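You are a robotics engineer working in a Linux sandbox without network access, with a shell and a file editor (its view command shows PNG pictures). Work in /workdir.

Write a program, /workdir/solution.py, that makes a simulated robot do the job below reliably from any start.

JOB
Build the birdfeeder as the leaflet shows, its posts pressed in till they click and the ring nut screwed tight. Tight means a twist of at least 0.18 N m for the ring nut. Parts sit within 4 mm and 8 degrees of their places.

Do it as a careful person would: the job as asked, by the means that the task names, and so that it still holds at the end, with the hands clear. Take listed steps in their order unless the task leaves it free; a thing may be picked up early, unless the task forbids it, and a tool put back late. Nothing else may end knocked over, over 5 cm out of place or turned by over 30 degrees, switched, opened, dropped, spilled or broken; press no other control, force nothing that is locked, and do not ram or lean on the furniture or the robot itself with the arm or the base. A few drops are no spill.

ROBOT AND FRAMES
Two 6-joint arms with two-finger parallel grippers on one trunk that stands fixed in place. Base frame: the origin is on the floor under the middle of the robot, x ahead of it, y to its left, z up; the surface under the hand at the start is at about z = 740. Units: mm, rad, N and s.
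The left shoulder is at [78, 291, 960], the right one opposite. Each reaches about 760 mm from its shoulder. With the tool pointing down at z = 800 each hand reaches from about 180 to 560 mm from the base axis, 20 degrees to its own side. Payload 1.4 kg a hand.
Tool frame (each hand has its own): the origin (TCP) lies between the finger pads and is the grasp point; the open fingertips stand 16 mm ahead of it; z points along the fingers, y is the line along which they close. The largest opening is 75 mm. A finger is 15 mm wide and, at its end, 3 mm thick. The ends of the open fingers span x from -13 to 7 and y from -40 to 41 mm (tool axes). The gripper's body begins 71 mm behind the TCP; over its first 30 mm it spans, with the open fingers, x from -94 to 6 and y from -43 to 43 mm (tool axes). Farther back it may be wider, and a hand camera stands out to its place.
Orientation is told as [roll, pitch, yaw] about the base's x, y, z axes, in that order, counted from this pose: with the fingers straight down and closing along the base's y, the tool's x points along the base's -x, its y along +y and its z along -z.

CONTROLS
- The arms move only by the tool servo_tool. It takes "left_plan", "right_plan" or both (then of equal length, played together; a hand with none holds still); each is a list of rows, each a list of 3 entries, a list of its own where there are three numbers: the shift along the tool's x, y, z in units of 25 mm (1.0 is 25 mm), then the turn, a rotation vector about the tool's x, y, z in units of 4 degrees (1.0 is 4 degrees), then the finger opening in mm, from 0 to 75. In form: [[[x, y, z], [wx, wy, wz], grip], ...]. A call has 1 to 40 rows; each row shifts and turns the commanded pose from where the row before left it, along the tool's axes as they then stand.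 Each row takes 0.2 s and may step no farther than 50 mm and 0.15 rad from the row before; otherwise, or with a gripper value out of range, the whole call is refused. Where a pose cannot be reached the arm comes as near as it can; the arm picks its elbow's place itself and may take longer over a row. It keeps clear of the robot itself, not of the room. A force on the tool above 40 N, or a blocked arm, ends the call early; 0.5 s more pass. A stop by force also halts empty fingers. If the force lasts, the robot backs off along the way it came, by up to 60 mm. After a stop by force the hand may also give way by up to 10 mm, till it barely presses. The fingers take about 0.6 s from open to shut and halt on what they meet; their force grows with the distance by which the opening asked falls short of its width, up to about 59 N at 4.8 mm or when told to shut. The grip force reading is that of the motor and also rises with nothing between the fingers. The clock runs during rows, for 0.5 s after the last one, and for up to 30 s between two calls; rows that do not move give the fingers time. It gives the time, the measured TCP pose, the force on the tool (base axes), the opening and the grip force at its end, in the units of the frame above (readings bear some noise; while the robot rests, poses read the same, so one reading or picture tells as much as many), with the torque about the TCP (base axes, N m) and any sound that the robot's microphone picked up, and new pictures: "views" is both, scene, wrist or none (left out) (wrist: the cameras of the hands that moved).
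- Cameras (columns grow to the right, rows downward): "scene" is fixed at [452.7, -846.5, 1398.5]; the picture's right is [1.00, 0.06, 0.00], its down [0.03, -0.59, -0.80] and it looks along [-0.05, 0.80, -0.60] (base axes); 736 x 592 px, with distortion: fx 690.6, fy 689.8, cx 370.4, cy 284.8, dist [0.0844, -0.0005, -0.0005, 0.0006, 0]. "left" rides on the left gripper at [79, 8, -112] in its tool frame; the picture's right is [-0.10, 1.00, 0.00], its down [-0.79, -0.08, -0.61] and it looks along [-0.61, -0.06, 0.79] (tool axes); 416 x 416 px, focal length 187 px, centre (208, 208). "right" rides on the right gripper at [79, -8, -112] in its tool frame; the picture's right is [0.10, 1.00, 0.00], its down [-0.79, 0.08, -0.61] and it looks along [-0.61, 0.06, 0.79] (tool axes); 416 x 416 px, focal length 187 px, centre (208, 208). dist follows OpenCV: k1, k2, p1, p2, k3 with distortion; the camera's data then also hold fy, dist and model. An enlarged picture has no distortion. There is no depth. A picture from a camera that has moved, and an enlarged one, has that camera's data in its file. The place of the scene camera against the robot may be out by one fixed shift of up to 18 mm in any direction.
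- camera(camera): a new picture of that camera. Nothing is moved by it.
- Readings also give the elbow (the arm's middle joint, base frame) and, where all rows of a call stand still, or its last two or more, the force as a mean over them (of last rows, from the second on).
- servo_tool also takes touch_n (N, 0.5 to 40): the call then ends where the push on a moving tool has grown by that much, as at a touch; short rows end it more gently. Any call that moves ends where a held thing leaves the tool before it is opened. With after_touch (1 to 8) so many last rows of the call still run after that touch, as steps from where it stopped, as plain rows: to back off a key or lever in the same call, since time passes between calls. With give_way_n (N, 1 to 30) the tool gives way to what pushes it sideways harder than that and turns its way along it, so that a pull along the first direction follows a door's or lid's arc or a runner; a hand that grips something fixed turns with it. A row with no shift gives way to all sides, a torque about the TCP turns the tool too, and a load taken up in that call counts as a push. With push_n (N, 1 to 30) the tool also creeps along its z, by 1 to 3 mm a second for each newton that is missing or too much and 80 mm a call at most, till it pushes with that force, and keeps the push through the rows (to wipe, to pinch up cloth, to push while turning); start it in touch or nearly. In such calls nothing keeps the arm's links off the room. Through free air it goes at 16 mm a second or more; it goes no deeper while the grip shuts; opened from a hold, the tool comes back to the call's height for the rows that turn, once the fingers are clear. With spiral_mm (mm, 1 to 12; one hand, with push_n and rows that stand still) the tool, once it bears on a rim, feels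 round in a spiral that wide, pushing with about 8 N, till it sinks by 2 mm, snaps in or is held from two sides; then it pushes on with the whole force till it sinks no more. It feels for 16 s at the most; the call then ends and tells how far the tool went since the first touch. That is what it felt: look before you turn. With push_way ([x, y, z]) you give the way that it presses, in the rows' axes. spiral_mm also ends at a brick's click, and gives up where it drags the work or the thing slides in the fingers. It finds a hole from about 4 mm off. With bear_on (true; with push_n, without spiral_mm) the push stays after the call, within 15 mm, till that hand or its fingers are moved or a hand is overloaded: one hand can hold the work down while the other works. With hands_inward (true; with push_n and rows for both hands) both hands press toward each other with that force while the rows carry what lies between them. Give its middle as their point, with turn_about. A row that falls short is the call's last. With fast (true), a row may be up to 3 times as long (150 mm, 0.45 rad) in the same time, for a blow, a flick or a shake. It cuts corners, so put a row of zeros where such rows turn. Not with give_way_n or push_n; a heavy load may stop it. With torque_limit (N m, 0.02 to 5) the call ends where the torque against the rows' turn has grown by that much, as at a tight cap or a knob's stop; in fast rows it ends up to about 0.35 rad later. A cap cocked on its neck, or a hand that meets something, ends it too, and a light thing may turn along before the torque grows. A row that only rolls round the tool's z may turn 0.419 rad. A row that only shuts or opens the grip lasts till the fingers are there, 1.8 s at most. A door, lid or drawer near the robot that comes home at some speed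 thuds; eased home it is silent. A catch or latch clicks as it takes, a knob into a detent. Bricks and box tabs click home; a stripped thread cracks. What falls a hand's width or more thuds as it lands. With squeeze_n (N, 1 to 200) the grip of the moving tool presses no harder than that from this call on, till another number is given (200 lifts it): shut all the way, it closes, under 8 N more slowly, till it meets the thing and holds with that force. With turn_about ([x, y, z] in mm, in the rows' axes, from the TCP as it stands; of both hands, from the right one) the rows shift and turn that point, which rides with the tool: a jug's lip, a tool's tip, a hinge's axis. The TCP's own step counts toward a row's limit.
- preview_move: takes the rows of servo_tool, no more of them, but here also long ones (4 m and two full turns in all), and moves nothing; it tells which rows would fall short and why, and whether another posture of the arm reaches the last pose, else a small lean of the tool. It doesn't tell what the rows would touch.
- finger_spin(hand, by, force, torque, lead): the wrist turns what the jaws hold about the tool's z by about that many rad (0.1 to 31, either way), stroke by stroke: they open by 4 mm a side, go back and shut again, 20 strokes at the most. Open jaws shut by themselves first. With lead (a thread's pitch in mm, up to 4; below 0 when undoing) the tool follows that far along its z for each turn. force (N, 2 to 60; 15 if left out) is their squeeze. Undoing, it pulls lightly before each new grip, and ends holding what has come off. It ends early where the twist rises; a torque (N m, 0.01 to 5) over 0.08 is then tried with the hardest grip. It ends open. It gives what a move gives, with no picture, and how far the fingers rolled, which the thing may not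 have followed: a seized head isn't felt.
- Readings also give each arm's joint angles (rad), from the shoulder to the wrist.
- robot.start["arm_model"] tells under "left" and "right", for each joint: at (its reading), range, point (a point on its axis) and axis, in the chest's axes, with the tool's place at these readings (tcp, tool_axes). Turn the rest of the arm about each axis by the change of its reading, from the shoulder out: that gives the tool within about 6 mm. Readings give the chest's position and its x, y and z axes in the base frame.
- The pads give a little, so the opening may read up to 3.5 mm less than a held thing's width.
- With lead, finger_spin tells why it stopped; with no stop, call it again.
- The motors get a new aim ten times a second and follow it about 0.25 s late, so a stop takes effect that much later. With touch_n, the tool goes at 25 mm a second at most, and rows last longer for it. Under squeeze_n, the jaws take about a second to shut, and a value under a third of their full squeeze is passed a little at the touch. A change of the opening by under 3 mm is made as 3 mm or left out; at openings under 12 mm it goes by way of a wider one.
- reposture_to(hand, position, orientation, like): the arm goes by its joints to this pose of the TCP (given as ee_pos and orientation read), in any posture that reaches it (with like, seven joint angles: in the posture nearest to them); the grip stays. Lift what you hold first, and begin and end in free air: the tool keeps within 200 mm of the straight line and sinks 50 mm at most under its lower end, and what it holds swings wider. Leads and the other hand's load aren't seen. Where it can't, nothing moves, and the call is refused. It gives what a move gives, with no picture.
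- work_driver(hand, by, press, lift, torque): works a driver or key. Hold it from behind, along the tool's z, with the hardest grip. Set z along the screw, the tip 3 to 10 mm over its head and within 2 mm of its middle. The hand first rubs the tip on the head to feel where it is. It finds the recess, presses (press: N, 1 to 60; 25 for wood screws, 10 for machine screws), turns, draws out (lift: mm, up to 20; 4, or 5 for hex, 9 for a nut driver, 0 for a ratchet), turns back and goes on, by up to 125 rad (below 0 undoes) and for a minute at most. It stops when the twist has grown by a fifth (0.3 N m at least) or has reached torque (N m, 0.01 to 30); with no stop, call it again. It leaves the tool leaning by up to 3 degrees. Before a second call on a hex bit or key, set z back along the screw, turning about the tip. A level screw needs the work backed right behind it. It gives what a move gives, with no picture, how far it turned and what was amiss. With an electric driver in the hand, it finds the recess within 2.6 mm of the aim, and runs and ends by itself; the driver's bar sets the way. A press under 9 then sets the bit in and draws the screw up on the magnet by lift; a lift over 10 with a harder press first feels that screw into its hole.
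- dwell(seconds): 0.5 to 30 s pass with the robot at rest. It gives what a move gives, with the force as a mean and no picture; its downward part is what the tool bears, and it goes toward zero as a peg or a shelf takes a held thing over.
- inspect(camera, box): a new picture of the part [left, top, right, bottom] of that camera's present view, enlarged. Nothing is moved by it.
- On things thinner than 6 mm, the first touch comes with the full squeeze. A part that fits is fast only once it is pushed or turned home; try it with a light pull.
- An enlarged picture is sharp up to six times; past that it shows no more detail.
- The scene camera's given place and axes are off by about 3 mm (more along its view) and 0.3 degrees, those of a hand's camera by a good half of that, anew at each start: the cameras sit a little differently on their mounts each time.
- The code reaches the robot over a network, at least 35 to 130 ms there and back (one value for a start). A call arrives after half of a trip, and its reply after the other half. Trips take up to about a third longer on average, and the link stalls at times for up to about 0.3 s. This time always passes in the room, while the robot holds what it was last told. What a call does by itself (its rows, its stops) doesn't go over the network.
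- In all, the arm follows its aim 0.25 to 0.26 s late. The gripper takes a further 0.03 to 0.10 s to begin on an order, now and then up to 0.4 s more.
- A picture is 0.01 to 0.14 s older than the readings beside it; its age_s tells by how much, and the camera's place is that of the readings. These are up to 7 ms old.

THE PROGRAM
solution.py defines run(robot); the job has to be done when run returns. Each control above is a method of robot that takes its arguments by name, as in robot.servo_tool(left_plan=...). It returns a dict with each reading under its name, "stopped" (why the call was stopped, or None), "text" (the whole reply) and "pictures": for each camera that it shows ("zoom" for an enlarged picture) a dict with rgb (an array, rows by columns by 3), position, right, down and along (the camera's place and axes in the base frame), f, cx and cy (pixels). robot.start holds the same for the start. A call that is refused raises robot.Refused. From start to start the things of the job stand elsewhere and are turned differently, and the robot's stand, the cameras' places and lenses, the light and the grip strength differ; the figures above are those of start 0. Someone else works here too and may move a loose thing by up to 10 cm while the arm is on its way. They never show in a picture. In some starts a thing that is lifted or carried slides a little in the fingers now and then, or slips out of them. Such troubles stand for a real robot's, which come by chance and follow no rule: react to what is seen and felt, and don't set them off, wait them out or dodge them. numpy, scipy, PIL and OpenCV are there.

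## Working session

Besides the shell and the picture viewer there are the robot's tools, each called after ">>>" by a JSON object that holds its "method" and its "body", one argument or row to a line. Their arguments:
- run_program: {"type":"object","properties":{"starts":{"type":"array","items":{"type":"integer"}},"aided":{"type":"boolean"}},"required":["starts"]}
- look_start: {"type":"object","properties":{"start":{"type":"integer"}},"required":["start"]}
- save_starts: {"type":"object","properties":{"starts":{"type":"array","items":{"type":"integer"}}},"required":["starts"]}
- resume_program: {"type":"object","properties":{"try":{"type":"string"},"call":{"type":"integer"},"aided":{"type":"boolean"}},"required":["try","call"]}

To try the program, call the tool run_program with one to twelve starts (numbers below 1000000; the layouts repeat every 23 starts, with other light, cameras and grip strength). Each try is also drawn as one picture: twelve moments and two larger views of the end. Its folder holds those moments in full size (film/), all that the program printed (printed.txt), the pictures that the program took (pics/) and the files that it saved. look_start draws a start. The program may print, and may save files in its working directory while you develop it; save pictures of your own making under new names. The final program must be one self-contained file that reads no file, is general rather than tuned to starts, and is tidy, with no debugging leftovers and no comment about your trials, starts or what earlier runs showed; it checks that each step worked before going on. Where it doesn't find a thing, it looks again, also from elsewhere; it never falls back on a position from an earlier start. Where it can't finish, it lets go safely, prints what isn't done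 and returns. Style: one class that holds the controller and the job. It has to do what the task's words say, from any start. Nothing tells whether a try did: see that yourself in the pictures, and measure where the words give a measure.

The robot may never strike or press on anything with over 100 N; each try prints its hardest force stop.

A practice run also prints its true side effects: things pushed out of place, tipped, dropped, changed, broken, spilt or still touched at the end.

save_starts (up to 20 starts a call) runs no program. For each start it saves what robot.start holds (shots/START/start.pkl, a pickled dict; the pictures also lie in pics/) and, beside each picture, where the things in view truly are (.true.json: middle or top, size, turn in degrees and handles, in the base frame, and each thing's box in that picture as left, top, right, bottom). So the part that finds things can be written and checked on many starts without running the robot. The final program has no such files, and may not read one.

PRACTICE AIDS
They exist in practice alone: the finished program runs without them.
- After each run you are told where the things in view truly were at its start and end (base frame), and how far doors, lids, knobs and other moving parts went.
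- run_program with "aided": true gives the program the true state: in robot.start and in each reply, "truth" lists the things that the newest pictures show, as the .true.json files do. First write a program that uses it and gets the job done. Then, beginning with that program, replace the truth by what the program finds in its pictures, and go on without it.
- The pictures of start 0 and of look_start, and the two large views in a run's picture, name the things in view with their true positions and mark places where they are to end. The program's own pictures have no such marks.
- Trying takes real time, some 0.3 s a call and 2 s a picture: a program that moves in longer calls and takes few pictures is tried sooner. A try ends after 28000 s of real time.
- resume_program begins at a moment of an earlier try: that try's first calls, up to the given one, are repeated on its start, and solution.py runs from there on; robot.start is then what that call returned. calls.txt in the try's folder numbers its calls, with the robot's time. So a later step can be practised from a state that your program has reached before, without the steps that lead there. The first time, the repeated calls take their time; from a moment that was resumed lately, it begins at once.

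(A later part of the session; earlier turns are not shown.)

```bash
cd /workdir && grep -h "reply" runs/047_start*/log.txt | sed 's/.*reply//' | sed 's/[0-9.]\+/N/g' | cut -c1-200 | sort | uniq -c | sort -rn | head -20
```

```text
     17  {'heard': 'snap'} []
     15  {'stopped': "stopped in row N (right hand): the force on the tool changed by as much as was asked; the commanded pose now lies on the row's line, as far along as the tool got"} []
      6  {'stopped': "stopped in row N (left hand): the force on the tool changed by as much as was asked; the commanded pose now lies on the row's line, as far along as the tool got"} []
      3  {'stopped': 'stopped in row N (left hand): the held thing left the tool; the commanded pose is now the measured one'} []
      2  {'left hand out of reach, approached as far as the arm can': 'row N (row N: the arm is stretched; short by N mm and N rad)'} []
      2  {'left hand out of reach, approached as far as the arm can': 'row N (row N: joint N at its end (N is at the shoulder); short by N mm and N rad)'} []
      1  {'stopped': "stopped in row N (right hand): the force on the tool changed by as much as was asked; the commanded pose now lies on the row's line, as far along as the tool got", 'heard': 'snap'} []
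```

```bash
cd /workdir && for k in 3 7; do grep -n "not gripped" -B9 -A5 runs/047_start$k/log.txt | cut -c1-230 | grep -v CHECKP | head -34; echo; done; grep -h "held " runs/047_start*/log.txt | grep -v reply | awk '{print $5}' | tr '\n' ' '
```

```text
497-[386 561s 734w]   plan left v11.1 [ 421.25 -235.11] -90/54/0 -> [ 0. 45.] -2/54/0 rel 12.818181818181813 grip [ 3.79 -0.   98.93]
498-[386 561s 734w] plan   pane
499-[386 561s 734w]   plan left v11.1 [ 421.25 -235.11] -90/54/0 -> [-45.   0.] -92/54/0 rel 12.818181818181813 grip [ 3.79 -0.   98.93]
500-[386 561s 734w] plan   pane
501-[386 561s 735w]   plan left v11.1 [ 421.25 -235.11] -90/54/0 -> [ -0. -45.] -2/54/0 rel 12.818181818181813 grip [ 3.79 -0.   98.93]
502-[386 561s 735w] plan   pane
503-[386 561s 735w]   plan left v11.1 [ 421.25 -235.11] -90/54/0 -> [45. -0.] -92/54/0 rel 12.818181818181813 grip [ 3.79 -0.   98.93]
504-[386 561s 735w] take 
505-[390 575s 748w]   fit measure rack q0.83 337 [-0.17 -1.62 -0.77 -0.15  0.42  0.58]
506:[397 583s 759w] take RAISED the pane was not gripped well
507:[397 583s 759w] install RAISED the pane was not gripped well
509-[399 583s 760w] TROUBLE [('amber pane', [473.0, -233.0, 798.0], 0), ('amber pane', [473.0, -357.0, 798.0], 0), ('amber pane', [418.0, -233.0, 798.0], 4), ('amber pane', [421.0, -357.0, 798.0], 0)]
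510-[401 587s 763w] install pane
511-[401 587s 763w] search ['base', 'rack', 'pane'] 
512-[401 587s 763w] plan   pane
--
573-[438 641s 843w] search ['base', 'rack', 'pane'] 
574-[438 641s 843w] plan   pane
575-[438 641s 843w]   plan left v10.0 [ 472.09 -237.61] -90/65/0 -> [ 0. 45.] -2/64/0 rel 12.818181818181813 grip [-9.7   0.   97.17]
576-[438 641s 843w] plan   pane
577-[438 641s 843w]   plan left v10.0 [ 472.09 -237.61] -90/65/0 -> [ -0. -45.] -2/64/0 rel 12.818181818181813 grip [-9.7   0.   97.17]
578-[438 641s 843w] plan   pane
579-[438 641s 843w]   plan left v10.0 [ 472.09 -237.61] -90/65/0 -> [45. -0.] -92/63/0 rel 12.818181818181813 grip [-9.7   0.   97.17]
580-[438 641s 843w] take 
581-[442 653s 853w]   fit measure rack q0.64 113 [ 1.68 -0.93  0.73  0.92 -0.19 -0.01]
582:[449 662s 862w] take RAISED the pane was not gripped well
583:[449 662s 862w] install RAISED the pane was not gripped well
585-[451 662s 863w] TROUBLE [('amber pane', [470.0, -233.0, 798.0], 4), ('amber pane', [473.0, -357.0, 798.0], 0), ('amber pane', [418.0, -233.0, 798.0], 4), ('amber pane', [485.0, 3.0, 818.0], 0)]
586-[453 663s 865w]    reply {'left hand out of reach, approached as far as the arm can': 'row 5 (row 5: the arm is stretched; short by 10.0 mm and 0.0 rad)'} []
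587-[453 665s 865w] install pane
588-[453 665s 865w] search ['base', 'rack', 'pane'] 

382-[342 501s 626w]   plan left v11.1 [ 400.35 -219.98] -88/55/0 -> [ 0. 45.] -92/54/0 rel 12.818181818181813 grip [ 3.79 -0.   98.93]
383-[342 501s 626w] plan   pane
384-[342 501s 627w]   plan left v11.1 [ 400.35 -219.98] -88/55/0 -> [-45.   0.] -2/55/0 rel 12.818181818181813 grip [ 3.79 -0.   98.93]
385-[342 501s 627w] plan   pane
386-[342 501s 627w]   plan left v11.1 [ 400.35 -219.98] -88/55/0 -> [ -0. -45.] -92/54/0 rel 12.818181818181813 grip [ 3.79 -0.   98.93]
387-[342 501s 627w] plan   pane
388-[342 501s 628w]   plan left v10.7 [ 400.35 -219.98] -88/45/0 -> [45. -0.] -2/45/0 rel 12.818181818181813 grip [ 17.19  -0.01 100.28]
389-[342 501s 628w] take 
390-[346 515s 640w]   fit measure rack q0.83 338 [ 2.91  1.19 -1.11 -0.09  0.29  0.98]
391:[353 523s 650w] take RAISED the pane was not gripped well
392:[353 523s 650w] install RAISED the pane was not gripped well
394-[355 523s 651w] TROUBLE [('amber pane', [453.0, -221.0, 798.0], 0), ('amber pane', [457.0, -345.0, 798.0], 0), ('amber pane', [398.0, -223.0, 798.0], 4), ('amber pane', [405.0, -346.0, 798.0], 0)]
395-[357 526s 654w] install pane
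396-[357 526s 654w] search ['base', 'rack', 'pane'] 
397-[357 526s 654w] plan   pane
398-[357 526s 654w]   plan left v11.1 [ 454.23 -218.65] -87/54/0 -> [ 0. 45.] -92/54/0 rel 12.818181818181813 grip [ 3.79  0.01 98.94]
399-[357 526s 654w] plan   pane
400-[357 526s 654w]   plan left v11.1 [ 454.23 -218.65] -87/54/0 -> [-45.   0.] -2/55/0 rel 12.818181818181813 grip [ 3.79  0.01 98.94]
401-[357 526s 654w] plan   pane
402-[357 526s 655w]   plan left v11.1 [ 454.23 -218.65] -87/54/0 -> [ -0. -45.] -92/54/0 rel 12.818181818181813 grip [ 3.79  0.01 98.94]
403-[357 526s 655w] plan   pane
404-[357 526s 655w]   plan right v10.7 [ 407.11 -344.58] -87/45/0 -> [45. -0.] -2/45/0 rel 12.818181818181813 grip [ 17.18   0.01 100.28]
405-[357 526s 655w] take 
406-[360 530s 659w]   fit measure rack q0.83 287 [-0.29  0.23 -0.74 -0.02  0.21 -0.01]
407:[367 538s 670w] take RAISED the pane was not gripped well
408:[367 538s 670w] install RAISED the pane was not gripped well
410-[369 538s 671w] TROUBLE [('amber pane', [450.0, -221.0, 798.0], 4), ('amber pane', [457.0, -345.0, 798.0], 0), ('amber pane', [398.0, -223.0, 798.0], 4), ('amber pane', [405.0, -346.0, 798.0], 0)]
411-[371 541s 674w] install pane
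412-[371 541s 674w] search ['base', 'rack', 'pane'] 
413-[371 541s 674w] plan   pane

16.6 17.2 17.4 17.2 17.2 2.1 2.1 16.6 17.2 17.2 17.2 17.2 2.0 2.0 2.0 2.0 37.2 16.3 17.1 17.1 16.2 17.5 17.2 17.2 17.2 2.0 2.0 2.0 2.0 37.0 36.0 11.2 11.2 10.9 10.9 27.7 29.0 23.8 28.4 16.7 17.2 17.2 17.2 17.2 2.0 16.5 
```

```bash
cd /workdir && cat mv.py; python3 mv.py 047_start3 left 386 401; python3 mv.py 047_start7 left 346 355
```

```text
exec(open('/workdir/dev/off.py').read())
M=pickle.load(open('runs/%s/moves.pkl'%sys.argv[1],'rb')); h=sys.argv[2]; lo,hi=int(sys.argv[3]),int(sys.argv[4])
for x in M:
    r=x['r']
    if lo<=x['n']<=hi and h+'_ee_pos' in r: print(x['n'],r['t'],r[h+'_ee_pos'],ty(read_pose(r,h)),'F',r[h+'_contact_force'],'T',r[h+'_torque'],'w',r[h+'_width'],r[h+'_finger_force'],{k:v for k,v in x['k'].items() if 'plan' not in k},r.get('stopped') or '',r.get('heard') or '')
387 568.2 [526.1, 189.0, 879.7] -76/51 F [-0.1, 0.4, 0.1] T [-0.06, 0.0, 0.05] w 25.2 0.1 {}  
388 570.3 [521.4, 192.6, 880.9] -75/50 F [4.3, -0.1, -0.4] T [0.01, 0.0, -0.02] w 15.1 0.2 {}  
389 575.1 [429.3, -233.5, 906.2] -90/57 F [1.3, -0.6, 1.2] T [0.05, -0.02, 0.03] w 15.1 0.1 {}  
391 576.6 [428.1, -237.2, 880.2] -89/58 F [0.3, -0.1, 3.1] T [0.05, 0.0, -0.01] w 15.1 0.1 {}  
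392 577.4 [424.4, -238.2, 867.4] -90/59 F [6.7, -3.9, 2.3] T [0.09, 0.11, -0.01] w 14.8 0.1 {}  
393 578.3 [423.3, -238.5, 865.0] -91/58 F [1.5, 2.3, 4.9] T [0.1, 0.1, -0.06] w 14.8 0.2 {}  
394 579.4 [418.0, -238.5, 861.7] -91/58 F [1.4, -0.3, 3.4] T [0.1, 0.05, 0.02] w 0.0 39.3 {'squeeze_n': 200}  
395 580.4 [418.0, -238.5, 861.7] -91/58 F [0.6, 0.8, 3.0] T [0.11, 0.07, -0.03] w 0.0 40.0 {}  
396 581.9 [415.7, -236.3, 869.9] -91/57 F [-2.1, 2.4, -3.1] T [-0.06, -0.08, 0.0] w 0.0 39.2 {}  
397 583.1 [428.8, -239.1, 914.2] -90/58 F [-1.0, 0.2, -0.4] T [-0.04, -0.05, 0.0] w 0.0 40.0 {}  
400 584.5 [429.2, -238.8, 913.7] -90/58 F [-4.7, 4.9, 0.2] T [-0.07, -0.06, -0.01] w 12.0 0.1 {'squeeze_n': 200}  
401 587.2 [438.7, -238.3, 952.0] -88/57 F [6.4, -6.2, -0.8] T [-0.03, 0.03, -0.03] w 12.0 0.0 {'touch_n': 20}  
347 516.9 [409.5, -213.5, 863.5] -85/55 F [0.0, -0.3, 1.1] T [-0.02, -0.01, 0.0] w 14.7 0.0 {}  
348 517.7 [405.9, -215.6, 858.5] -85/56 F [6.7, -4.6, 0.0] T [0.11, 0.08, -0.01] w 14.5 0.1 {}  
349 518.5 [405.5, -218.5, 856.2] -85/57 F [-0.3, 4.5, 4.4] T [0.06, 0.09, -0.01] w 14.5 0.0 {}  
350 519.5 [400.5, -218.2, 852.8] -86/56 F [-3.0, 3.6, 1.3] T [-0.03, -0.05, 0.01] w 0.0 40.1 {'squeeze_n': 200}  
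351 520.5 [400.6, -218.2, 852.8] -86/56 F [-2.6, 3.5, 0.6] T [-0.02, -0.05, 0.03] w 0.0 39.6 {}  
352 522.0 [397.4, -215.3, 859.8] -86/55 F [0.4, 0.2, -3.3] T [-0.01, -0.04, 0.02] w 0.0 40.0 {}  
353 523.1 [409.8, -213.7, 894.8] -85/55 F [5.7, -5.8, -1.2] T [0.03, -0.01, -0.06] w 0.0 39.8 {}  
```

```bash
cd /workdir && grep -n "left the tool" -B7 -A9 runs/047_start[345678]/log.txt | cut -c1-210 | sed 's/runs.047_//; s/.log.txt-[0-9]*-//' | grep -v "CHECKP\|plan   "
```

```text
start6[811 1045s 1495w]   fit fit_feeder capped q0.87 138 [-4.54 -1.46  1.43  0.07 -0.21 -0.63]
start6[812 1046s 1496w] nut_height left nut
start6[813 1046s 1497w]   fit fit_feeder capped q0.81 110 [-1.32 -0.75 -0.1  -0.    0.12  0.24]
start6[813 1046s 1497w]   h 5.87
start6[843 1076s 1520w] nut_height left nut
start6[844 1076s 1521w]   fit fit_feeder capped q0.83 111 [-0.26  0.41 -0.59  0.09  0.11  0.04]
start6[844 1076s 1521w]   h 4.49
start6/log.txt:1232:[846 1077s 1532w]    reply {'stopped': 'stopped in row 1 (left hand): the held thing left the tool; the commanded pose is now the measured one'} []
start6[849 1093s 1567w] nut_height left nut
start6[850 1093s 1568w]   fit fit_feeder capped q0.82 104 [-0.67 -0.39 -0.2   0.05  0.23  0.26]
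start6[850 1093s 1568w]   h 5.35
start6[855 1111s 1613w] nut_height left nut
start6[856 1111s 1614w]   fit fit_feeder capped q0.80 103 [ 0.19 -0.17  0.27  0.01  0.05  0.06]
start6[856 1111s 1614w]   h 2.19
start6[861 1129s 1658w] nut_height left nut
start6[862 1129s 1659w]   fit fit_feeder capped q0.80 93 [ 0.95 -0.25 -0.13 -0.03 -0.06 -0.11]
start6[862 1129s 1659w]   h 4.31
--
start6[886 1202s 1851w]   h 1.58
start6[891 1220s 1901w] nut_height left nut
start6[892 1220s 1902w]   fit fit_feeder capped q0.81 92 [ 0.22  0.8  -0.    0.08 -0.1   0.07]
start6[892 1220s 1902w]   h 1.71
start6[897 1238s 1950w] nut_height left nut
start6[898 1238s 1950w]   fit fit_feeder capped q0.81 91 [-0.12  0.59  0.    0.02 -0.03 -0.08]
start6[898 1238s 1950w]   h 1.20
start6/log.txt:1260:[900 1239s 1962w]    reply {'stopped': 'stopped in row 1 (left hand): the held thing left the tool; the commanded pose is now the measured one'} []
start6[903 1255s 2003w] nut_height left nut
start6[904 1255s 2004w]   fit fit_feeder capped q0.81 87 [-1.87  0.2  -0.05 -0.1   0.15 -0.28]
start6[904 1255s 2004w]   h 0.69
start6[909 1273s 2056w] nut_height left nut
start6[910 1273s 2056w]   fit fit_feeder capped q0.86 83 [-0.02  0.24  0.33  0.03  0.11  0.24]
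start6[910 1273s 2057w]   h 0.20
start6/log.txt:1267:[912 1274s 2065w]    reply {'stopped': 'stopped in row 1 (left hand): the held thing left the tool; the commanded pose is now the measured one'} []
start6[942 1306s 2176w] nut_height left nut
start6[943 1306s 2177w]   fit fit_feeder capped q0.78 75 [ 0.26 -0.51 -0.62  0.02 -0.07  0.25]
start6[943 1306s 2177w]   h -0.13
start6[951 1317s 2204w] nut_height left nut
start6[952 1317s 2205w]   fit fit_feeder capped q0.82 60 [ 8.88  2.27  0.19 -0.14 -0.06  0.01]
start6[952 1317s 2205w]   h -0.16
start6[954 1323s 2209w] DONE
```

```bash
cd /workdir && grep -n "does not click" -B75 -A25 runs/047_start5/log.txt | cut -c1-200 | sed 's/^[0-9]*-//' | grep -v "CHECKP\|plan   \|measure_load $" | head -90
```

```text
[208 333s 388w]   fit fit_feeder base q0.91 288 [ 0.07 -0.    0.09 -0.01 -0.    0.01]
[208 333s 388w]   fit fit_grip post q0.77 209 [ 0.15 -0.01  0.73 -0.02 -0.33 -0.07]
[208 333s 388w]   seen True [ 0.5   0.03 17.04] rot [ 0.38 -0.08  0.01] F [-0.6, 0.4, 1.6] lag [ 0.32 -0.85 -1.99] w 17.1
[209 333s 390w]    reply {'stopped': "stopped in row 3 (right hand): the force on the tool changed by as much as was asked; the commanded pose now lies on the row's line, as far along as the tool 
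[209 335s 390w]     glide<enter [ 0.99  1.64 13.29] rot [0.66 0.22 0.03] F [-4.4, -2.2, 0.1] lag [0. 0. 0.] w 17.1
[210 335s 392w]     glide<reach [-1.64 -1.12 25.3 ] rot [-0.36 -0.09 -0.13] F [-6.2, -4.3, -1.6] lag [-1.08  0.83  0.08] w 17.1
[211 336s 393w]     glide<reach [-0.68 -0.29 16.7 ] rot [-0.31  0.11 -0.  ] F [0.3, 0.3, 2.5] lag [-0.55  0.04 -0.32] w 17.1
[212 336s 394w]   fit fit_feeder base q0.94 386 [-1.17  0.94 -0.3  -0.02 -0.    0.17]
[213 336s 395w]   fit fit_feeder base q0.91 292 [ 0.05  0.06  0.04  0.   -0.01 -0.  ]
[213 336s 395w]   fit fit_grip post q0.81 218 [-0.12 -0.02 -0.35 -0.    0.1  -0.03]
[213 336s 395w]   seen True [-1.5  -2.24 17.21] rot [-0.47 -0.09 -0.2 ] F [0.3, 0.3, 2.5] lag [-1.13 -0.69 -0.2 ] w 17.1
[214 338s 397w]     step<enter [-2.58 -0.53 14.56] rot [-0.21  0.01 -0.15] F [5.1, 2.6, 3.8] lag [-1.51  1.31  1.41] w 17.1
[215 338s 398w]   fit fit_feeder base q0.88 369 [ 0.68 -0.3   0.74  0.04  0.   -0.08]
[216 338s 399w]   fit fit_feeder base q0.91 282 [ 0.03  0.03 -0.04  0.01  0.    0.01]
[216 338s 399w]   fit fit_grip post q0.82 220 [ 0.29 -0.19 -1.28  0.18  1.32 -0.19]
[216 338s 399w]   seen True [-2.4  -1.07 14.81] rot [-1.58 -0.56 -0.14] F [5.1, 2.6, 3.8] lag [-2.01  0.47  1.33] w 17.1
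[217 340s 401w]     step<enter [-2.07  0.91 14.25] rot [-0.52 -0.06  0.19] F [4.7, 3.2, 1.7] lag [-1.16  1.73  2.79] w 17.1
[218 340s 402w]   fit fit_feeder base q0.89 381 [ 0.92 -1.1   0.29  0.05 -0.03 -0.13]
[219 340s 403w]   fit fit_feeder base q0.90 273 [ 0.02 -0.04  0.03 -0.01 -0.01  0.02]
[219 340s 403w]   fit fit_grip post q0.80 203 [-0.27  0.12  0.85 -0.1  -1.24  0.29]
[219 340s 403w]   seen True [ 0.55  0.64 13.45] rot [0.59 0.12 0.07] F [4.7, 3.2, 1.7] lag [-1.76  0.9   2.73] w 17.1
[220 340s 406w]    reply {'stopped': "stopped in row 2 (right hand): the force on the tool changed by as much as was asked; the commanded pose now lies on the row's line, as far along as the tool 
[220 342s 406w]     glide<enter [ 1.8   1.5  13.85] rot [0.99 0.35 0.27] F [-3.4, -2.1, -0.2] lag [0. 0. 0.] w 17.1
[221 343s 407w]     glide<reach [ 0.04 -0.75 25.96] rot [ 0.33 -0.12 -0.13] F [-6.7, -3.7, -1.9] lag [-0.51  0.55 -0.54] w 17.1
[222 344s 409w]     glide<reach [ 0.21  1.23 17.25] rot [ 0.14  0.11 -0.08] F [1.4, 0.5, 1.1] lag [ 1.03  0.17 -0.84] w 17.1
[223 344s 410w]   fit fit_feeder base q0.93 382 [-1.61  1.6  -0.74 -0.06  0.04  0.21]
[224 344s 410w]   fit fit_feeder base q0.91 298 [-0.11  0.11  0.05 -0.01  0.01 -0.  ]
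[224 344s 410w]   fit fit_grip post q0.81 219 [ 0.17  0.06  0.39 -0.05  0.17 -0.12]
[224 344s 410w]   seen True [-0.98 -1.1  17.64] rot [ 0.02 -0.1  -0.13] F [1.4, 0.5, 1.1] lag [ 0.24 -0.6  -0.92] w 17.1
[225 346s 413w]     glide<enter [-0.66  0.96  6.29] rot [ 0.19  0.23 -0.04] F [1.2, 0.0, 0.8] lag [ 1.63 -0.53 -0.27] w 17.1
[225 346s 413w]   -> None
[225 346s 413w] lower 
[226 346s 415w]    reply {'stopped': "stopped in row 2 (right hand): the force on the tool changed by as much as was asked; the commanded pose now lies on the row's line, as far along as the tool 
[226 347s 415w]     glide<reach [0.32 1.41 0.19] rot [ 0.3   0.24 -0.21] F [-3.3, -2.0, -1.8] lag [0. 0. 0.] w 17.1
[226 347s 415w]   -> None
[226 347s 415w] press 
[227 348s 418w]     creep<press [-1.2   1.08 -0.61] rot [ 0.    0.41 -0.31] F [2.6, 0.2, 5.5] lag [-3.7  -3.52 -4.35] w 17.1
[228 350s 421w]     creep<press [-1.39  1.12 -1.31] rot [ 0.01  0.32 -0.26] F [3.4, 1.7, 8.0] lag [-4.82 -6.34 -8.14] w 17.1
[229 351s 423w]     creep<press [-2.45  1.56 -2.42] rot [-0.28  0.44 -0.23] F [-4.8, -2.8, 10.4] lag [ -6.63  -9.15 -11.54] w 17.1
[230 352s 427w]     creep<press [-2.99  1.56 -2.81] rot [-0.41  0.62 -0.1 ] F [-5.7, -3.2, 11.8] lag [ -7.74 -10.95 -15.18] w 17.1
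[231 353s 430w]     creep<press [-2.74  1.79 -3.81] rot [-0.28  0.44 -0.28] F [2.4, -0.1, 17.2] lag [ -6.17 -12.05 -17.89] w 17.1
[232 355s 434w]     creep<press [-2.92  2.12 -4.41] rot [-0.28  0.44 -0.28] F [0.5, -1.3, 21.5] lag [ -6.94 -14.18 -21.34] w 17.1
[233 356s 437w]     creep<press [-3.42  2.48 -5.52] rot [-0.65  0.75 -0.24] F [-3.3, -4.7, 24.7] lag [ -8.56 -16.87 -24.27] w 17.1
[234 357s 440w]     creep<press [-3.76  4.23 -7.39] rot [-0.54  0.86 -0.17] F [-1.3, -2.8, 26.3] lag [ -5.63 -16.57 -25.84] w 17.1
[235 358s 444w]     creep<press [ -4.66   5.19 -10.97] rot [-0.66  1.09 -0.25] F [-1.7, -3.5, 27.6] lag [ -4.45 -17.1  -25.9 ] w 17.1
[236 361s 451w]     glide<press [0.67 0.84 0.49] rot [ 0.29  0.43 -0.08] F [-6.7, -4.0, -2.2] lag [-0.9 -0.4 -0.3] w 17.1
[236 361s 451w]   -> False
[236 361s 451w] press 
[237 362s 454w]     creep<press [-0.17  0.72 -0.41] rot [ 0.18  0.33 -0.03] F [-2.6, -2.5, 2.5] lag [-1.91 -3.33 -4.19] w 17.1
[238 363s 457w]     creep<press [-1.54  0.51 -1.61] rot [ 0.01  0.36 -0.12] F [4.1, 2.0, 10.3] lag [-3.64 -5.74 -7.65] w 17.1
[239 364s 460w]     creep<press [-1.99  0.82 -2.32] rot [-0.22  0.4  -0.09] F [-2.7, -1.8, 9.2] lag [ -4.36  -8.57 -11.31] w 17.1
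[240 366s 463w]     creep<press [-2.51  0.75 -3.11] rot [-0.23  0.54 -0.22] F [0.6, -0.8, 15.4] lag [ -5.09 -10.07 -14.54] w 17.1
[241 367s 466w]     creep<press [-1.91  1.11 -4.03] rot [-0.28  0.44 -0.28] F [-4.3, -4.4, 16.5] lag [ -4.22 -12.55 -17.57] w 17.1
[242 368s 469w]     creep<press [-2.49  1.37 -4.52] rot [-0.28  0.44 -0.4 ] F [0.0, -1.2, 21.0] lag [ -4.58 -13.93 -21.04] w 17.1
[243 369s 473w]     creep<press [-3.2   2.84 -6.6 ] rot [-0.29  0.54 -0.39] F [-1.0, -1.8, 23.4] lag [ -4.45 -15.41 -22.95] w 17.5
[244 370s 476w]     creep<press [-3.42  3.89 -7.8 ] rot [-0.6   0.85 -0.29] F [-4.3, -4.6, 24.8] lag [ -5.49 -18.36 -25.8 ] w 17.5
[245 372s 480w]     creep<press [ -4.33   4.55 -10.78] rot [-0.72  1.09 -0.3 ] F [-1.7, -2.3, 26.9] lag [ -4.49 -18.62 -26.38] w 17.5
[246 374s 486w]     glide<press [0.41 0.27 1.07] rot [ 0.19  0.23 -0.15] F [-2.3, -1.5, -1.7] lag [-1.1 -0.4 -0.9] w 17.1
[246 374s 486w]   -> False
[246 374s 486w] press 
[247 375s 489w]     creep<press [-0.44  0.6  -0.82] rot [ 0.01  0.41 -0.09] F [-7.3, -5.2, 1.2] lag [-3.03 -3.42 -3.81] w 17.1
[248 377s 493w]     creep<press [-0.95  0.49 -1.43] rot [-0.04  0.12 -0.16] F [5.7, 1.6, 8.8] lag [-3.06 -5.55 -7.54] w 17.1
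[249 378s 497w]     creep<press [-1.46  0.72 -2.63] rot [-0.1   0.21 -0.21] F [-3.1, -2.9, 9.2] lag [ -5.42  -8.38 -10.87] w 17.1
[250 379s 500w]     creep<press [-1.57  0.92 -3.13] rot [-0.16  0.21 -0.21] F [2.0, -0.1, 14.0] lag [ -7.18 -11.36 -14.72] w 17.1
[251 380s 504w]     creep<press [-2.6   1.17 -4.12] rot [-0.28  0.44 -0.28] F [-3.3, -2.0, 15.2] lag [ -9.51 -13.44 -17.96] w 17.5
[252 381s 507w]     creep<press [-2.37  1.58 -4.73] rot [-0.28  0.3  -0.26] F [0.4, -0.5, 21.2] lag [ -9.49 -15.72 -21.31] w 17.5
[253 383s 510w]     creep<press [-3.37  3.43 -6.6 ] rot [-0.41  0.62 -0.16] F [-0.5, -1.1, 23.1] lag [-10.21 -17.43 -23.45] w 17.5
[254 384s 513w]     creep<press [-3.89  4.21 -7.78] rot [-0.6   0.99 -0.08] F [-3.7, -4.2, 24.6] lag [-10.65 -19.19 -26.08] w 17.1
[255 385s 516w]     creep<press [ -4.58   5.25 -10.76] rot [-0.73  1.28 -0.18] F [-1.4, -2.5, 27.4] lag [ -8.2  -19.22 -26.58] w 17.1
[256 388s 522w]     glide<press [1.12 0.02 0.38] rot [0.3  0.24 0.19] F [-3.1, -3.3, -2.0] lag [-1.3 -0.9 -0.2] w 17.1
[256 388s 522w]   -> False
296:[256 388s 522w] install RAISED the post does not click
[258 388s 524w] TROUBLE [('corner post', [472.0, 113.0, 816.0], 0)]
[260 392s 535w]     glide<reach [-7.22 -1.22 35.02] rot [-1.69 -0.04 -0.14] F [-6.1, -4.2, -6.0] lag [-1.38  4.25  5.21] w 17.5
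[260 392s 535w] install post
[260 392s 535w] line_up 
[260 392s 535w] line_up 
[263 398s 555w]   fit fit_feeder base q0.22 125 [ 9.2   1.38 -9.09  2.34 -0.61  2.28]
[263 398s 555w] line_up RAISED the base was not where it had been
[263 398s 555w] line_up RAISED the base was not where it had been
[263 398s 555w] install RAISED the base was not where it had been
[265 398s 557w] TROUBLE [('corner post', [462.0, 103.0, 837.0], 4)]
[267 403s 569w] install post
[267 403s 569w] line_up 
[267 403s 569w] line_up 
[270 406s 578w]   fit fit_feeder base q0.22 140 [14.69  7.73  0.53 -1.78  1.04  1.04]
[270 406s 578w] line_up RAISED the base was not where it had been
[270 406s 578w] line_up RAISED the base was not where it had been
[270 406s 578w] install RAISED the base was not where it had been
[272 406s 581w] TROUBLE [('corner post', [460.0, 102.0, 832.0], 5)]
```

```bash
cd /workdir && grep -n "cone was not gripped" -B6 -A32 runs/047_start8/log.txt | cut -c1-200 | sed 's/^[0-9]*-//' | grep -v "CHECKP\|plan   \|measure_load $" | head -50; python3 mv.py 047_start8 left 170 190 | cut -c1-150
```

```text
[212 355s 363w] install cone
[212 355s 363w] search ['base', 'rack', 'cone'] 
[212 355s 363w]   plan left v6.6 [516.02 250.23] -106/-35/0 -> [0. 0.] 81/-34/0 rel 54.94117647058823 grip [-1.35 -5.02 44.06]
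[212 355s 363w] take 
[215 364s 370w]   fit measure cone q1.00 67 [-2.43 -2.26 -0.67  0.41  0.19  2.55]
107:[222 372s 377w] take RAISED the cone was not gripped well
108:[222 372s 377w] install RAISED the cone was not gripped well
[224 372s 378w] TROUBLE [('seed cone', [448.0, 199.0, 761.0], 0)]
[226 375s 380w] install cone
[226 375s 380w] search ['base', 'rack', 'cone'] 
[227 378s 382w] scan left ['cone']
[229 378s 383w]   identify cone OK s0.96/0.97 q0.98 108 [441.1 191.5 741.3  -0.    0.1   0. ]
[229 378s 384w]   plan left v6.6 [441.13 191.53] 105/-35/0 -> [0. 0.] 81/-35/0 rel 54.94117647058823 grip [-1.37  5.05 44.05]
[229 378s 384w] take 
[231 385s 389w]   fit measure cone q1.00 62 [ 1.26  2.72 -0.64 -0.33 -0.21  2.9 ]
[238 392s 398w]   held 16.5 [-0.21 -0.    0.68  0.    0.   -0.  ]
[238 392s 398w] line_up 
[238 392s 398w] line_up 
[240 396s 404w]   fit fit_feeder base q0.99 354 [-2.15  4.49 -0.62 -0.42  0.22  0.09]
[240 396s 404w] watch  
[242 401s 411w]   fit fit_feeder base q0.74 210 [ 0.67 14.16  2.45  0.51  1.23  1.93]
[242 401s 411w]   eye [-112.9  -231.9   315.26] 99/49/0
[243 401s 412w]   fit fit_feeder base q0.99 253 [-0.03 -0.06  0.03 -0.03 -0.01  0.  ]
[244 401s 413w]   fit fit_feeder base q0.36 22 [ 0.84  0.65  1.43 -0.   -0.01  0.  ]
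[244 401s 413w]   fit fit_grip cone q0.46 75 [-1.58 -0.21  2.7  -0.14  0.03 -0.14]
[244 401s 413w]   fit fit_grip cone q0.35 55 [-3.62  0.74  2.34 -1.3  -1.94 -0.7 ]
[244 401s 413w]   fit fit_grip cone q0.30 54 [-0.32  2.9   3.64 -3.11  1.56 -3.02]
[244 401s 414w]   fit fit_grip cone q0.30 54 [ 1.58  0.87 -3.78 -0.9  -0.1  -0.23]
[244 401s 414w]   fit fit_grip cone q0.25 42 [-1.94  2.42  4.33 -2.08 -0.07 -3.08]
[244 401s 414w]   fit fit_grip cone q0.27 46 [-3.69  1.55  6.11 -2.57  0.58 -0.26]
[244 401s 414w]   fit fit_grip cone q0.20 34 [ 0.25  2.85  6.32 -1.81  3.71 -3.42]
[244 401s 414w]   fit fit_grip cone q0.25 43 [-0.42  3.84  2.8  -4.73  1.72  0.73]
[244 401s 414w]   fit fit_grip cone q0.24 37 [-1.21  6.09  9.33 -1.85  5.5  -5.3 ]
[244 401s 414w]   fit fit_grip cone q0.35 56 [-1.75  1.71  2.96 -1.3  -0.09 -0.85]
[244 401s 414w]   fit fit_grip cone q0.30 51 [-2.51 -1.81  3.68  0.69 -0.3   0.34]
[244 401s 414w]   fit fit_grip cone q0.39 71 [-1.62  2.31  2.81 -0.92 -0.27 -0.49]
171 293.4 [232.9, 337.7, 984.0] -84/19 F [1.8, 1.4, 1.0] T [0.01, -0.02, 0.04] w 75.0 0.0 {}  
173 297.0 [357.9, 428.7, 1001.8] -13/38 F [-1.6, -2.0, -2.7] T [0.01, 0.04, -0.02] w 75.0 0.1 {}  
175 299.9 [306.6, 362.8, 952.1] -53/35 F [-1.1, -1.8, -1.0] T [0.03, 0.01, 0.01] w 75.0 0.0 {}  
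177 302.3 [379.4, 329.7, 1004.2] -30/39 F [-0.9, -0.2, -1.5] T [-0.02, 0.03, -0.03] w 75.0 0.0 {}  
179 305.1 [511.5, 461.9, 1005.1] 17/40 F [0.8, -1.5, 0.3] T [0.0, 0.02, -0.06] w 75.0 0.0 {}  
182 308.1 [503.0, 431.2, 1002.8] -14/39 F [-0.1, -0.1, -2.3] T [0.0, -0.02, 0.03] w 75.0 0.0 {}  
185 313.1 [281.8, 180.6, 911.1] -112/34 F [2.6, 0.2, 0.5] T [0.02, -0.05, 0.01] w 75.0 0.1 {}  
187 315.7 [367.8, 179.1, 916.7] -75/38 F [-0.5, -0.3, 0.7] T [0.0, 0.02, -0.06] w 75.0 0.1 {}  
189 319.7 [499.0, 243.7, 1005.6] -8/40 F [2.6, 0.3, 1.2] T [0.0, 0.04, -0.06] w 75.0 0.1 {}  
```

```bash
cd /workdir && grep -n "cup was not where" -B12 -A3 runs/047_start4/log.txt | cut -c1-200 | sed 's/^[0-9]*-//' | grep -v "CHECKP\|plan   \|measure_load $" | head -30; ls runs/047_start4/v | tail -12
```

```text
[549 732s 1090w] install cup
[549 732s 1090w] search ['base', 'rack', 'cup'] 
[549 732s 1090w]   plan left v8.2 [186.35 223.13] 14/-11/0 -> [-79. -79.] 66/-12/0 rel 0.0 grip [ 2.45  0.65 36.9 ]
[549 732s 1090w] take 
[553 744s 1099w]   fit measure cup q0.30 23 [ 1.36  0.56 -1.09 -0.1   0.23 -0.  ]
[553 744s 1099w] refind cup left
[553 744s 1099w] scan left ['cup']
[554 744s 1100w] search ['cup'] 
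[555 747s 1102w] scan left ['cup']
[557 747s 1103w]   identify cup OK s0.95/0.98 q0.67 47 [188.9 223.4 738.7  -0.    0.   -0. ]
798:[557 747s 1103w] take RAISED the cup was not where it had been
799:[557 747s 1103w] install RAISED the cup was not where it had been
[559 747s 1105w] TROUBLE [('jelly cup', [187.0, 223.0, 753.0], 0), ('jelly cup', [385.0, 53.0, 761.0], 0)]
[560 750s 1107w] install cup
[560 750s 1107w] search ['base', 'rack', 'cup'] 
[560 750s 1107w]   plan left v10.8 [188.9  223.43] 14/-11/0 -> [-79. -79.] 66/-12/0 rel 0.0 grip [ 2.45  0.66 36.9 ]
[560 750s 1107w] take 
[562 752s 1110w]   fit measure cup q0.29 22 [-1.34  0.2  -1.18 -0.04  0.02  0.01]
[562 752s 1110w] refind cup left
[562 752s 1110w] scan left ['cup']
[563 752s 1112w] search ['cup'] 
[564 755s 1113w] scan left ['cup']
[566 755s 1115w]   identify cup OK s0.95/0.97 q0.74 52 [188.8 223.4 738.7  -0.    0.   -0. ]
813:[566 755s 1115w] take RAISED the cup was not where it had been
814:[566 755s 1115w] install RAISED the cup was not where it had been
[568 755s 1117w] TROUBLE [('jelly cup', [187.0, 223.0, 753.0], 0), ('jelly cup', [385.0, 53.0, 761.0], 0)]
[569 758s 1119w] install cup
[569 758s 1119w] search ['base', 'rack', 'cup'] 
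[569 758s 1119w]   plan left v10.6 [188.78 223.41] 14/-11/0 -> [-79. -79.] 66/-12/0 rel 0.0 grip [ 2.45  0.66 36.9 ]
[569 758s 1119w] take 
0580_measure_cup_0.jpg
0580_measure_cup_0.pkl
0584_id_cup_0.jpg
0584_id_cup_0.pkl
0589_measure_cup_0.jpg
0589_measure_cup_0.pkl
0593_id_cup_0.jpg
0593_id_cup_0.pkl
0598_measure_cup_0.jpg
0598_measure_cup_0.pkl
0602_id_cup_0.jpg
0602_id_cup_0.pkl
```

```bash
cd /workdir && python3 sv.py '047_start4/v/0553*' '047_start4/v/0557*' '047_start8/v/0215*' '047_start8/v/0242*' '047_start8/v/0244_fit_feeder*' '047_start8/v/0244_fit_grip_cone_?.*'; cat sv.py
```

```text
# sv.py pattern [scale] : raw + overlay montage of saved fits
exec(open('/workdir/dev/off.py').read())
V=[v for p in sys.argv[1:] for v in saved(p)]; ims=[]
for v in V[:12]:
    sh={**SHAPES,'barrel':BARREL,'capped':CAPPED_CROWN}.get(v.kind,CROWN); s=2 if len(V)<3 else 1.3 if len(V)<7 else 1
    im=draw(v,[(sh,v.pose)],s,[(SHAPES[k],w) for k,w in getattr(v,'obstacles',[]) if k in SHAPES]); cv2.putText(im,v.file.split('/')[-1][:-4]+' %.2f'%v.quality,(3,12),0,0.42,(0,255,0)); ims.append(im)
    if len(V)==1: ims.append(cv2.resize(v.rgb[...,::-1],None,fx=s,fy=s,interpolation=cv2.INTER_CUBIC))
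c=min(len(ims),2 if len(V)<3 else 3 if len(V)<7 else 4); ims+=[ims[0]*0]*(-len(ims)%c)
cv2.imwrite('pics/a.png',np.vstack([np.hstack(ims[i:i+c]) for i in range(0,len(ims),c)]))
```

View /workdir/pics/a.png

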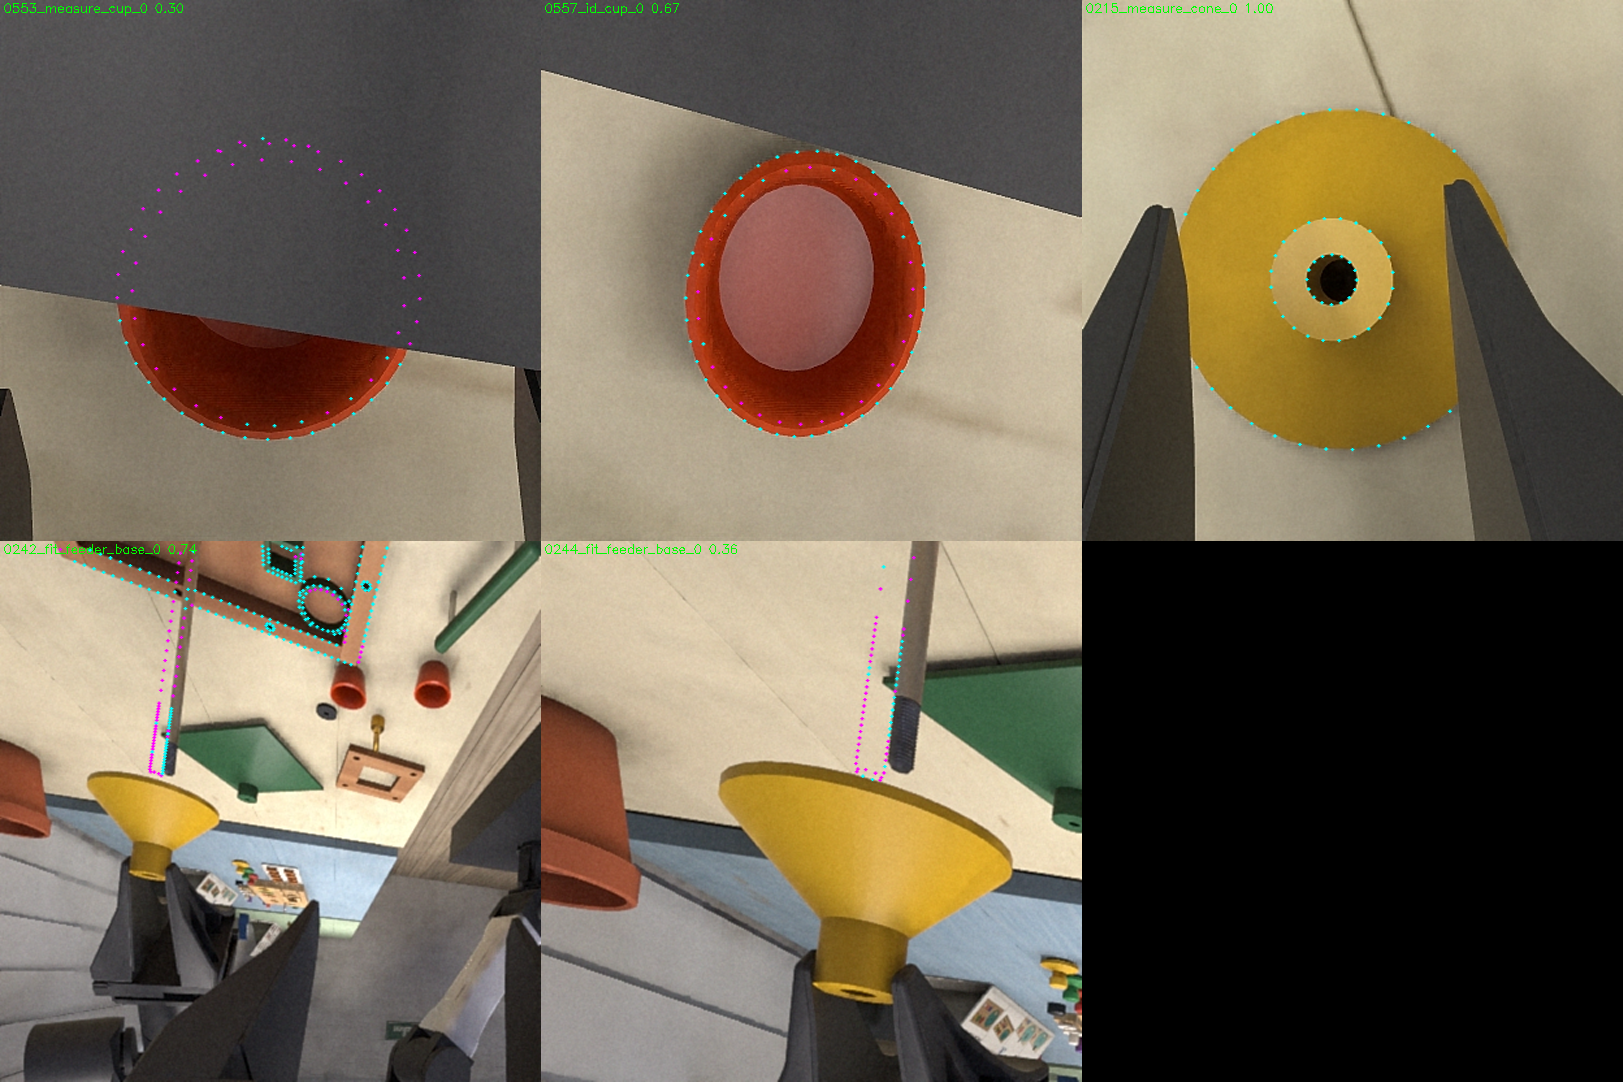

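```bash
cd /workdir && sed -n '410,520p' runs/047_start7/log.txt | cut -c1-200 | grep -v "CHECKP\|plan   \|measure_load $\|fit_feeder\|  plan \|step<\|fit_grip" | head -60
```

```text
[369 538s 671w] TROUBLE [('amber pane', [450.0, -221.0, 798.0], 4), ('amber pane', [457.0, -345.0, 798.0], 0), ('amber pane', [398.0, -223.0, 798.0], 4), ('amber pane', [405.0, -346.0, 798.0], 0)]
[371 541s 674w] install pane
[371 541s 674w] search ['base', 'rack', 'pane'] 
[371 541s 675w] take 
[372 541s 676w]    reply {'left hand out of reach, approached as far as the arm can': 'row 1 (row 1: the arm is stretched; short by 14.0 mm and 0.035 rad)'} []
[375 553s 684w]   fit measure rack q0.84 218 [-1.56 -4.68 -2.23 -0.3  -0.32 -1.26]
[382 560s 695w]   held 2.0 [-0.78  0.   -1.9  -0.   -0.   -0.  ]
[382 560s 695w] line_up 
[382 560s 695w] line_up 
[384 568s 714w] watch  
[386 572s 721w]   eye [-238.96   59.31  228.21] 20/49/0
[388 572s 723w]   seen True [  0.51  -2.22 141.36] rot [-0.17 -0.1  -0.53] F [-0.9, -1.0, -0.4] lag [-1.1  -0.19  1.28] w 2.0
[391 573s 727w]   seen True [  0.29  -0.74 129.92] rot [-0.56 -0.15 -0.1 ] F [-0.2, -0.2, 0.9] lag [-0.92  0.22  0.74] w 2.0
[391 573s 727w]   offset [  0.29  -0.74 129.92]
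[391 573s 727w] enter 
[394 575s 731w]   seen True [ -0.37   0.24 122.47] rot [ 0.13 -0.05 -0.04] F [1.2, 0.5, 1.5] lag [-1.39  0.11  1.6 ] w 2.0
[395 577s 734w]     glide<enter [  0.67  -1.16 104.96] rot [ 0.16 -0.02 -0.06] F [0.7, 1.6, 1.7] lag [0.14 0.93 0.65] w 2.0
[395 577s 734w]   -> None
[395 577s 734w] lower 
[396 581s 744w]     glide<reach [-0.29 -2.07  9.96] rot [-0.02  0.51 -0.05] F [-0.4, -0.7, 2.8] lag [ 1.21 -0.4  -0.13] w 2.0
[396 581s 744w]   -> None
[396 581s 744w] let_go  base
[396 581s 744w] let_go  base
[399 586s 749w]   -> None
[400 586s 750w]   placed pane own q0.75 24 [-0.12 -0.   -0.07 -0.01 -0.04 -0.17]
[401 586s 750w]   placed pane side q0.98 44 [ 0.93  0.05  1.9   0.1  -0.   -0.07]
[401 586s 750w] install pane
[401 586s 750w] search ['base', 'rack', 'pane'] 
[401 586s 751w] take 
[404 597s 759w]   fit measure rack q0.42 65 [-2.46 19.67 -3.23  0.46  0.04  2.51]
[404 597s 759w] refind rack right
[404 597s 759w] scan right ['rack']
[405 597s 761w] search ['rack'] 
[406 602s 764w] scan right ['rack']
[409 605s 769w] scan right ['rack']
[411 608s 771w] scan right ['rack']
[413 611s 774w] scan right ['rack']
[415 613s 776w] scan right ['rack']
[417 618s 779w] scan right ['rack']
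[420 625s 784w] scan right ['rack']
[422 627s 786w] scan right ['rack']
[424 631s 790w] scan right ['rack']
[426 634s 792w] scan right ['rack']
[429 638s 797w] scan right ['rack']
[431 642s 800w] scan right ['rack']
[434 648s 806w] scan left ['rack']
[437 653s 809w] scan right ['rack']
[440 659s 813w] scan left ['rack']
[442 663s 817w] scan left ['rack']
[444 665s 820w] scan left ['rack']
[446 668s 823w] scan left ['rack']
[448 671s 826w] scan left ['rack']
[450 675s 829w] scan left ['rack']
[452 677s 831w] scan left ['rack']
[454 680s 834w] scan left ['rack']
[456 683s 837w] scan left ['rack']
[458 686s 840w] scan left ['rack']
[460 689s 843w] scan left ['rack']
[463 695s 848w] scan right ['rack']
[465 698s 850w] scan right ['rack']
```

View /workdir/runs/047_start7/film.png

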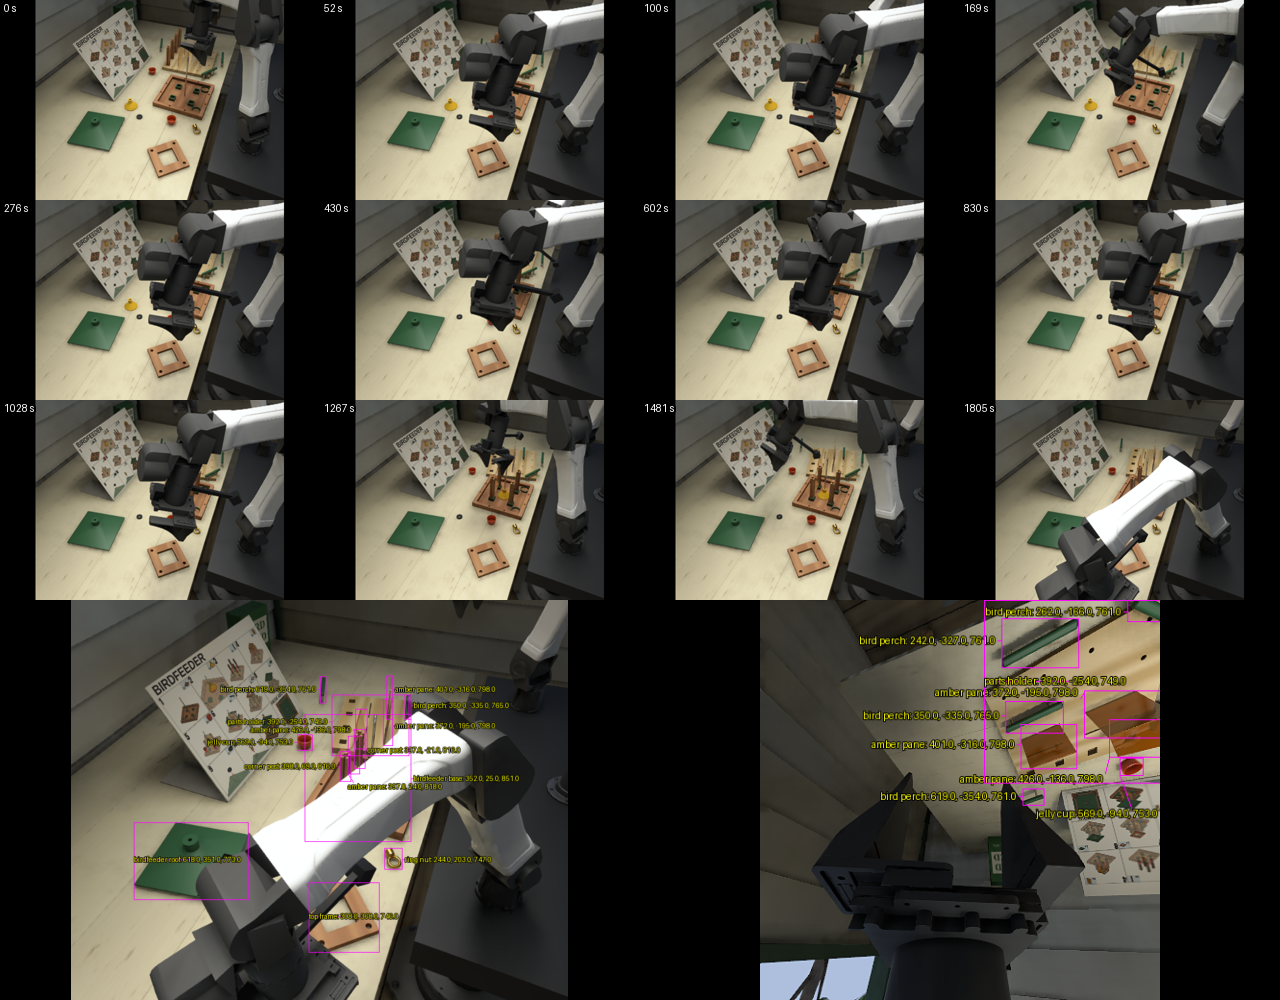

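```bash
cd /workdir && ls runs/047_start7/pics | awk 'NR>=1' | grep -v json | sed -n '150,190p' | tr '\n' ' '; grep -n "TROUBLE" runs/047_start7/log.txt | cut -c1-260 | head -4; ls runs/047_start7/v | grep "^040[0-9]\|^037"
```

```text
133_left.png 136_left.png 137_zoom.png 138_zoom.png 140_left.png 141_zoom.png 145_right.png 146_zoom.png 149_left.png 150_zoom.png 154_right.png 155_zoom.png 156_zoom.png 158_right.png 159_zoom.png 160_zoom.png 161_zoom.png 163_right.png 164_zoom.png 167_right.png 168_zoom.png 169_zoom.png 170_zoom.png 172_right.png 173_zoom.png 174_zoom.png 175_zoom.png 177_right.png 179_right.png 180_zoom.png 181_zoom.png 184_right.png 185_zoom.png 186_zoom.png 189_zoom.png 199_zoom.png 201_zoom.png 202_zoom.png 203_zoom.png 205_zoom.png 206_zoom.png 394:[355 523s 651w] TROUBLE [('amber pane', [453.0, -221.0, 798.0], 0), ('amber pane', [457.0, -345.0, 798.0], 0), ('amber pane', [398.0, -223.0, 798.0], 4), ('amber pane', [405.0, -346.0, 798.0], 0)]
410:[369 538s 671w] TROUBLE [('amber pane', [450.0, -221.0, 798.0], 4), ('amber pane', [457.0, -345.0, 798.0], 0), ('amber pane', [398.0, -223.0, 798.0], 4), ('amber pane', [405.0, -346.0, 798.0], 0)]
534:[523 797s 942w] TROUBLE [('amber pane', [426.0, -136.0, 798.0], 84), ('amber pane', [397.0, 24.0, 818.0], 0), ('amber pane', [372.0, -195.0, 798.0], 4), ('amber pane', [401.0, -316.0, 798.0], 0)]
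594:[643 994s 1120w] TROUBLE [('amber pane', [426.0, -136.0, 798.0], 84), ('amber pane', [397.0, 24.0, 818.0], 0), ('amber pane', [372.0, -195.0, 798.0], 4), ('amber pane', [401.0, -316.0, 798.0], 0)]
0375_measure_rack_0.jpg
0375_measure_rack_0.pkl
0400_placed_pane_0.jpg
0400_placed_pane_0.pkl
0401_placed_pane_0.jpg
0401_placed_pane_0.pkl
0404_measure_rack_0.jpg
0404_measure_rack_0.pkl
```

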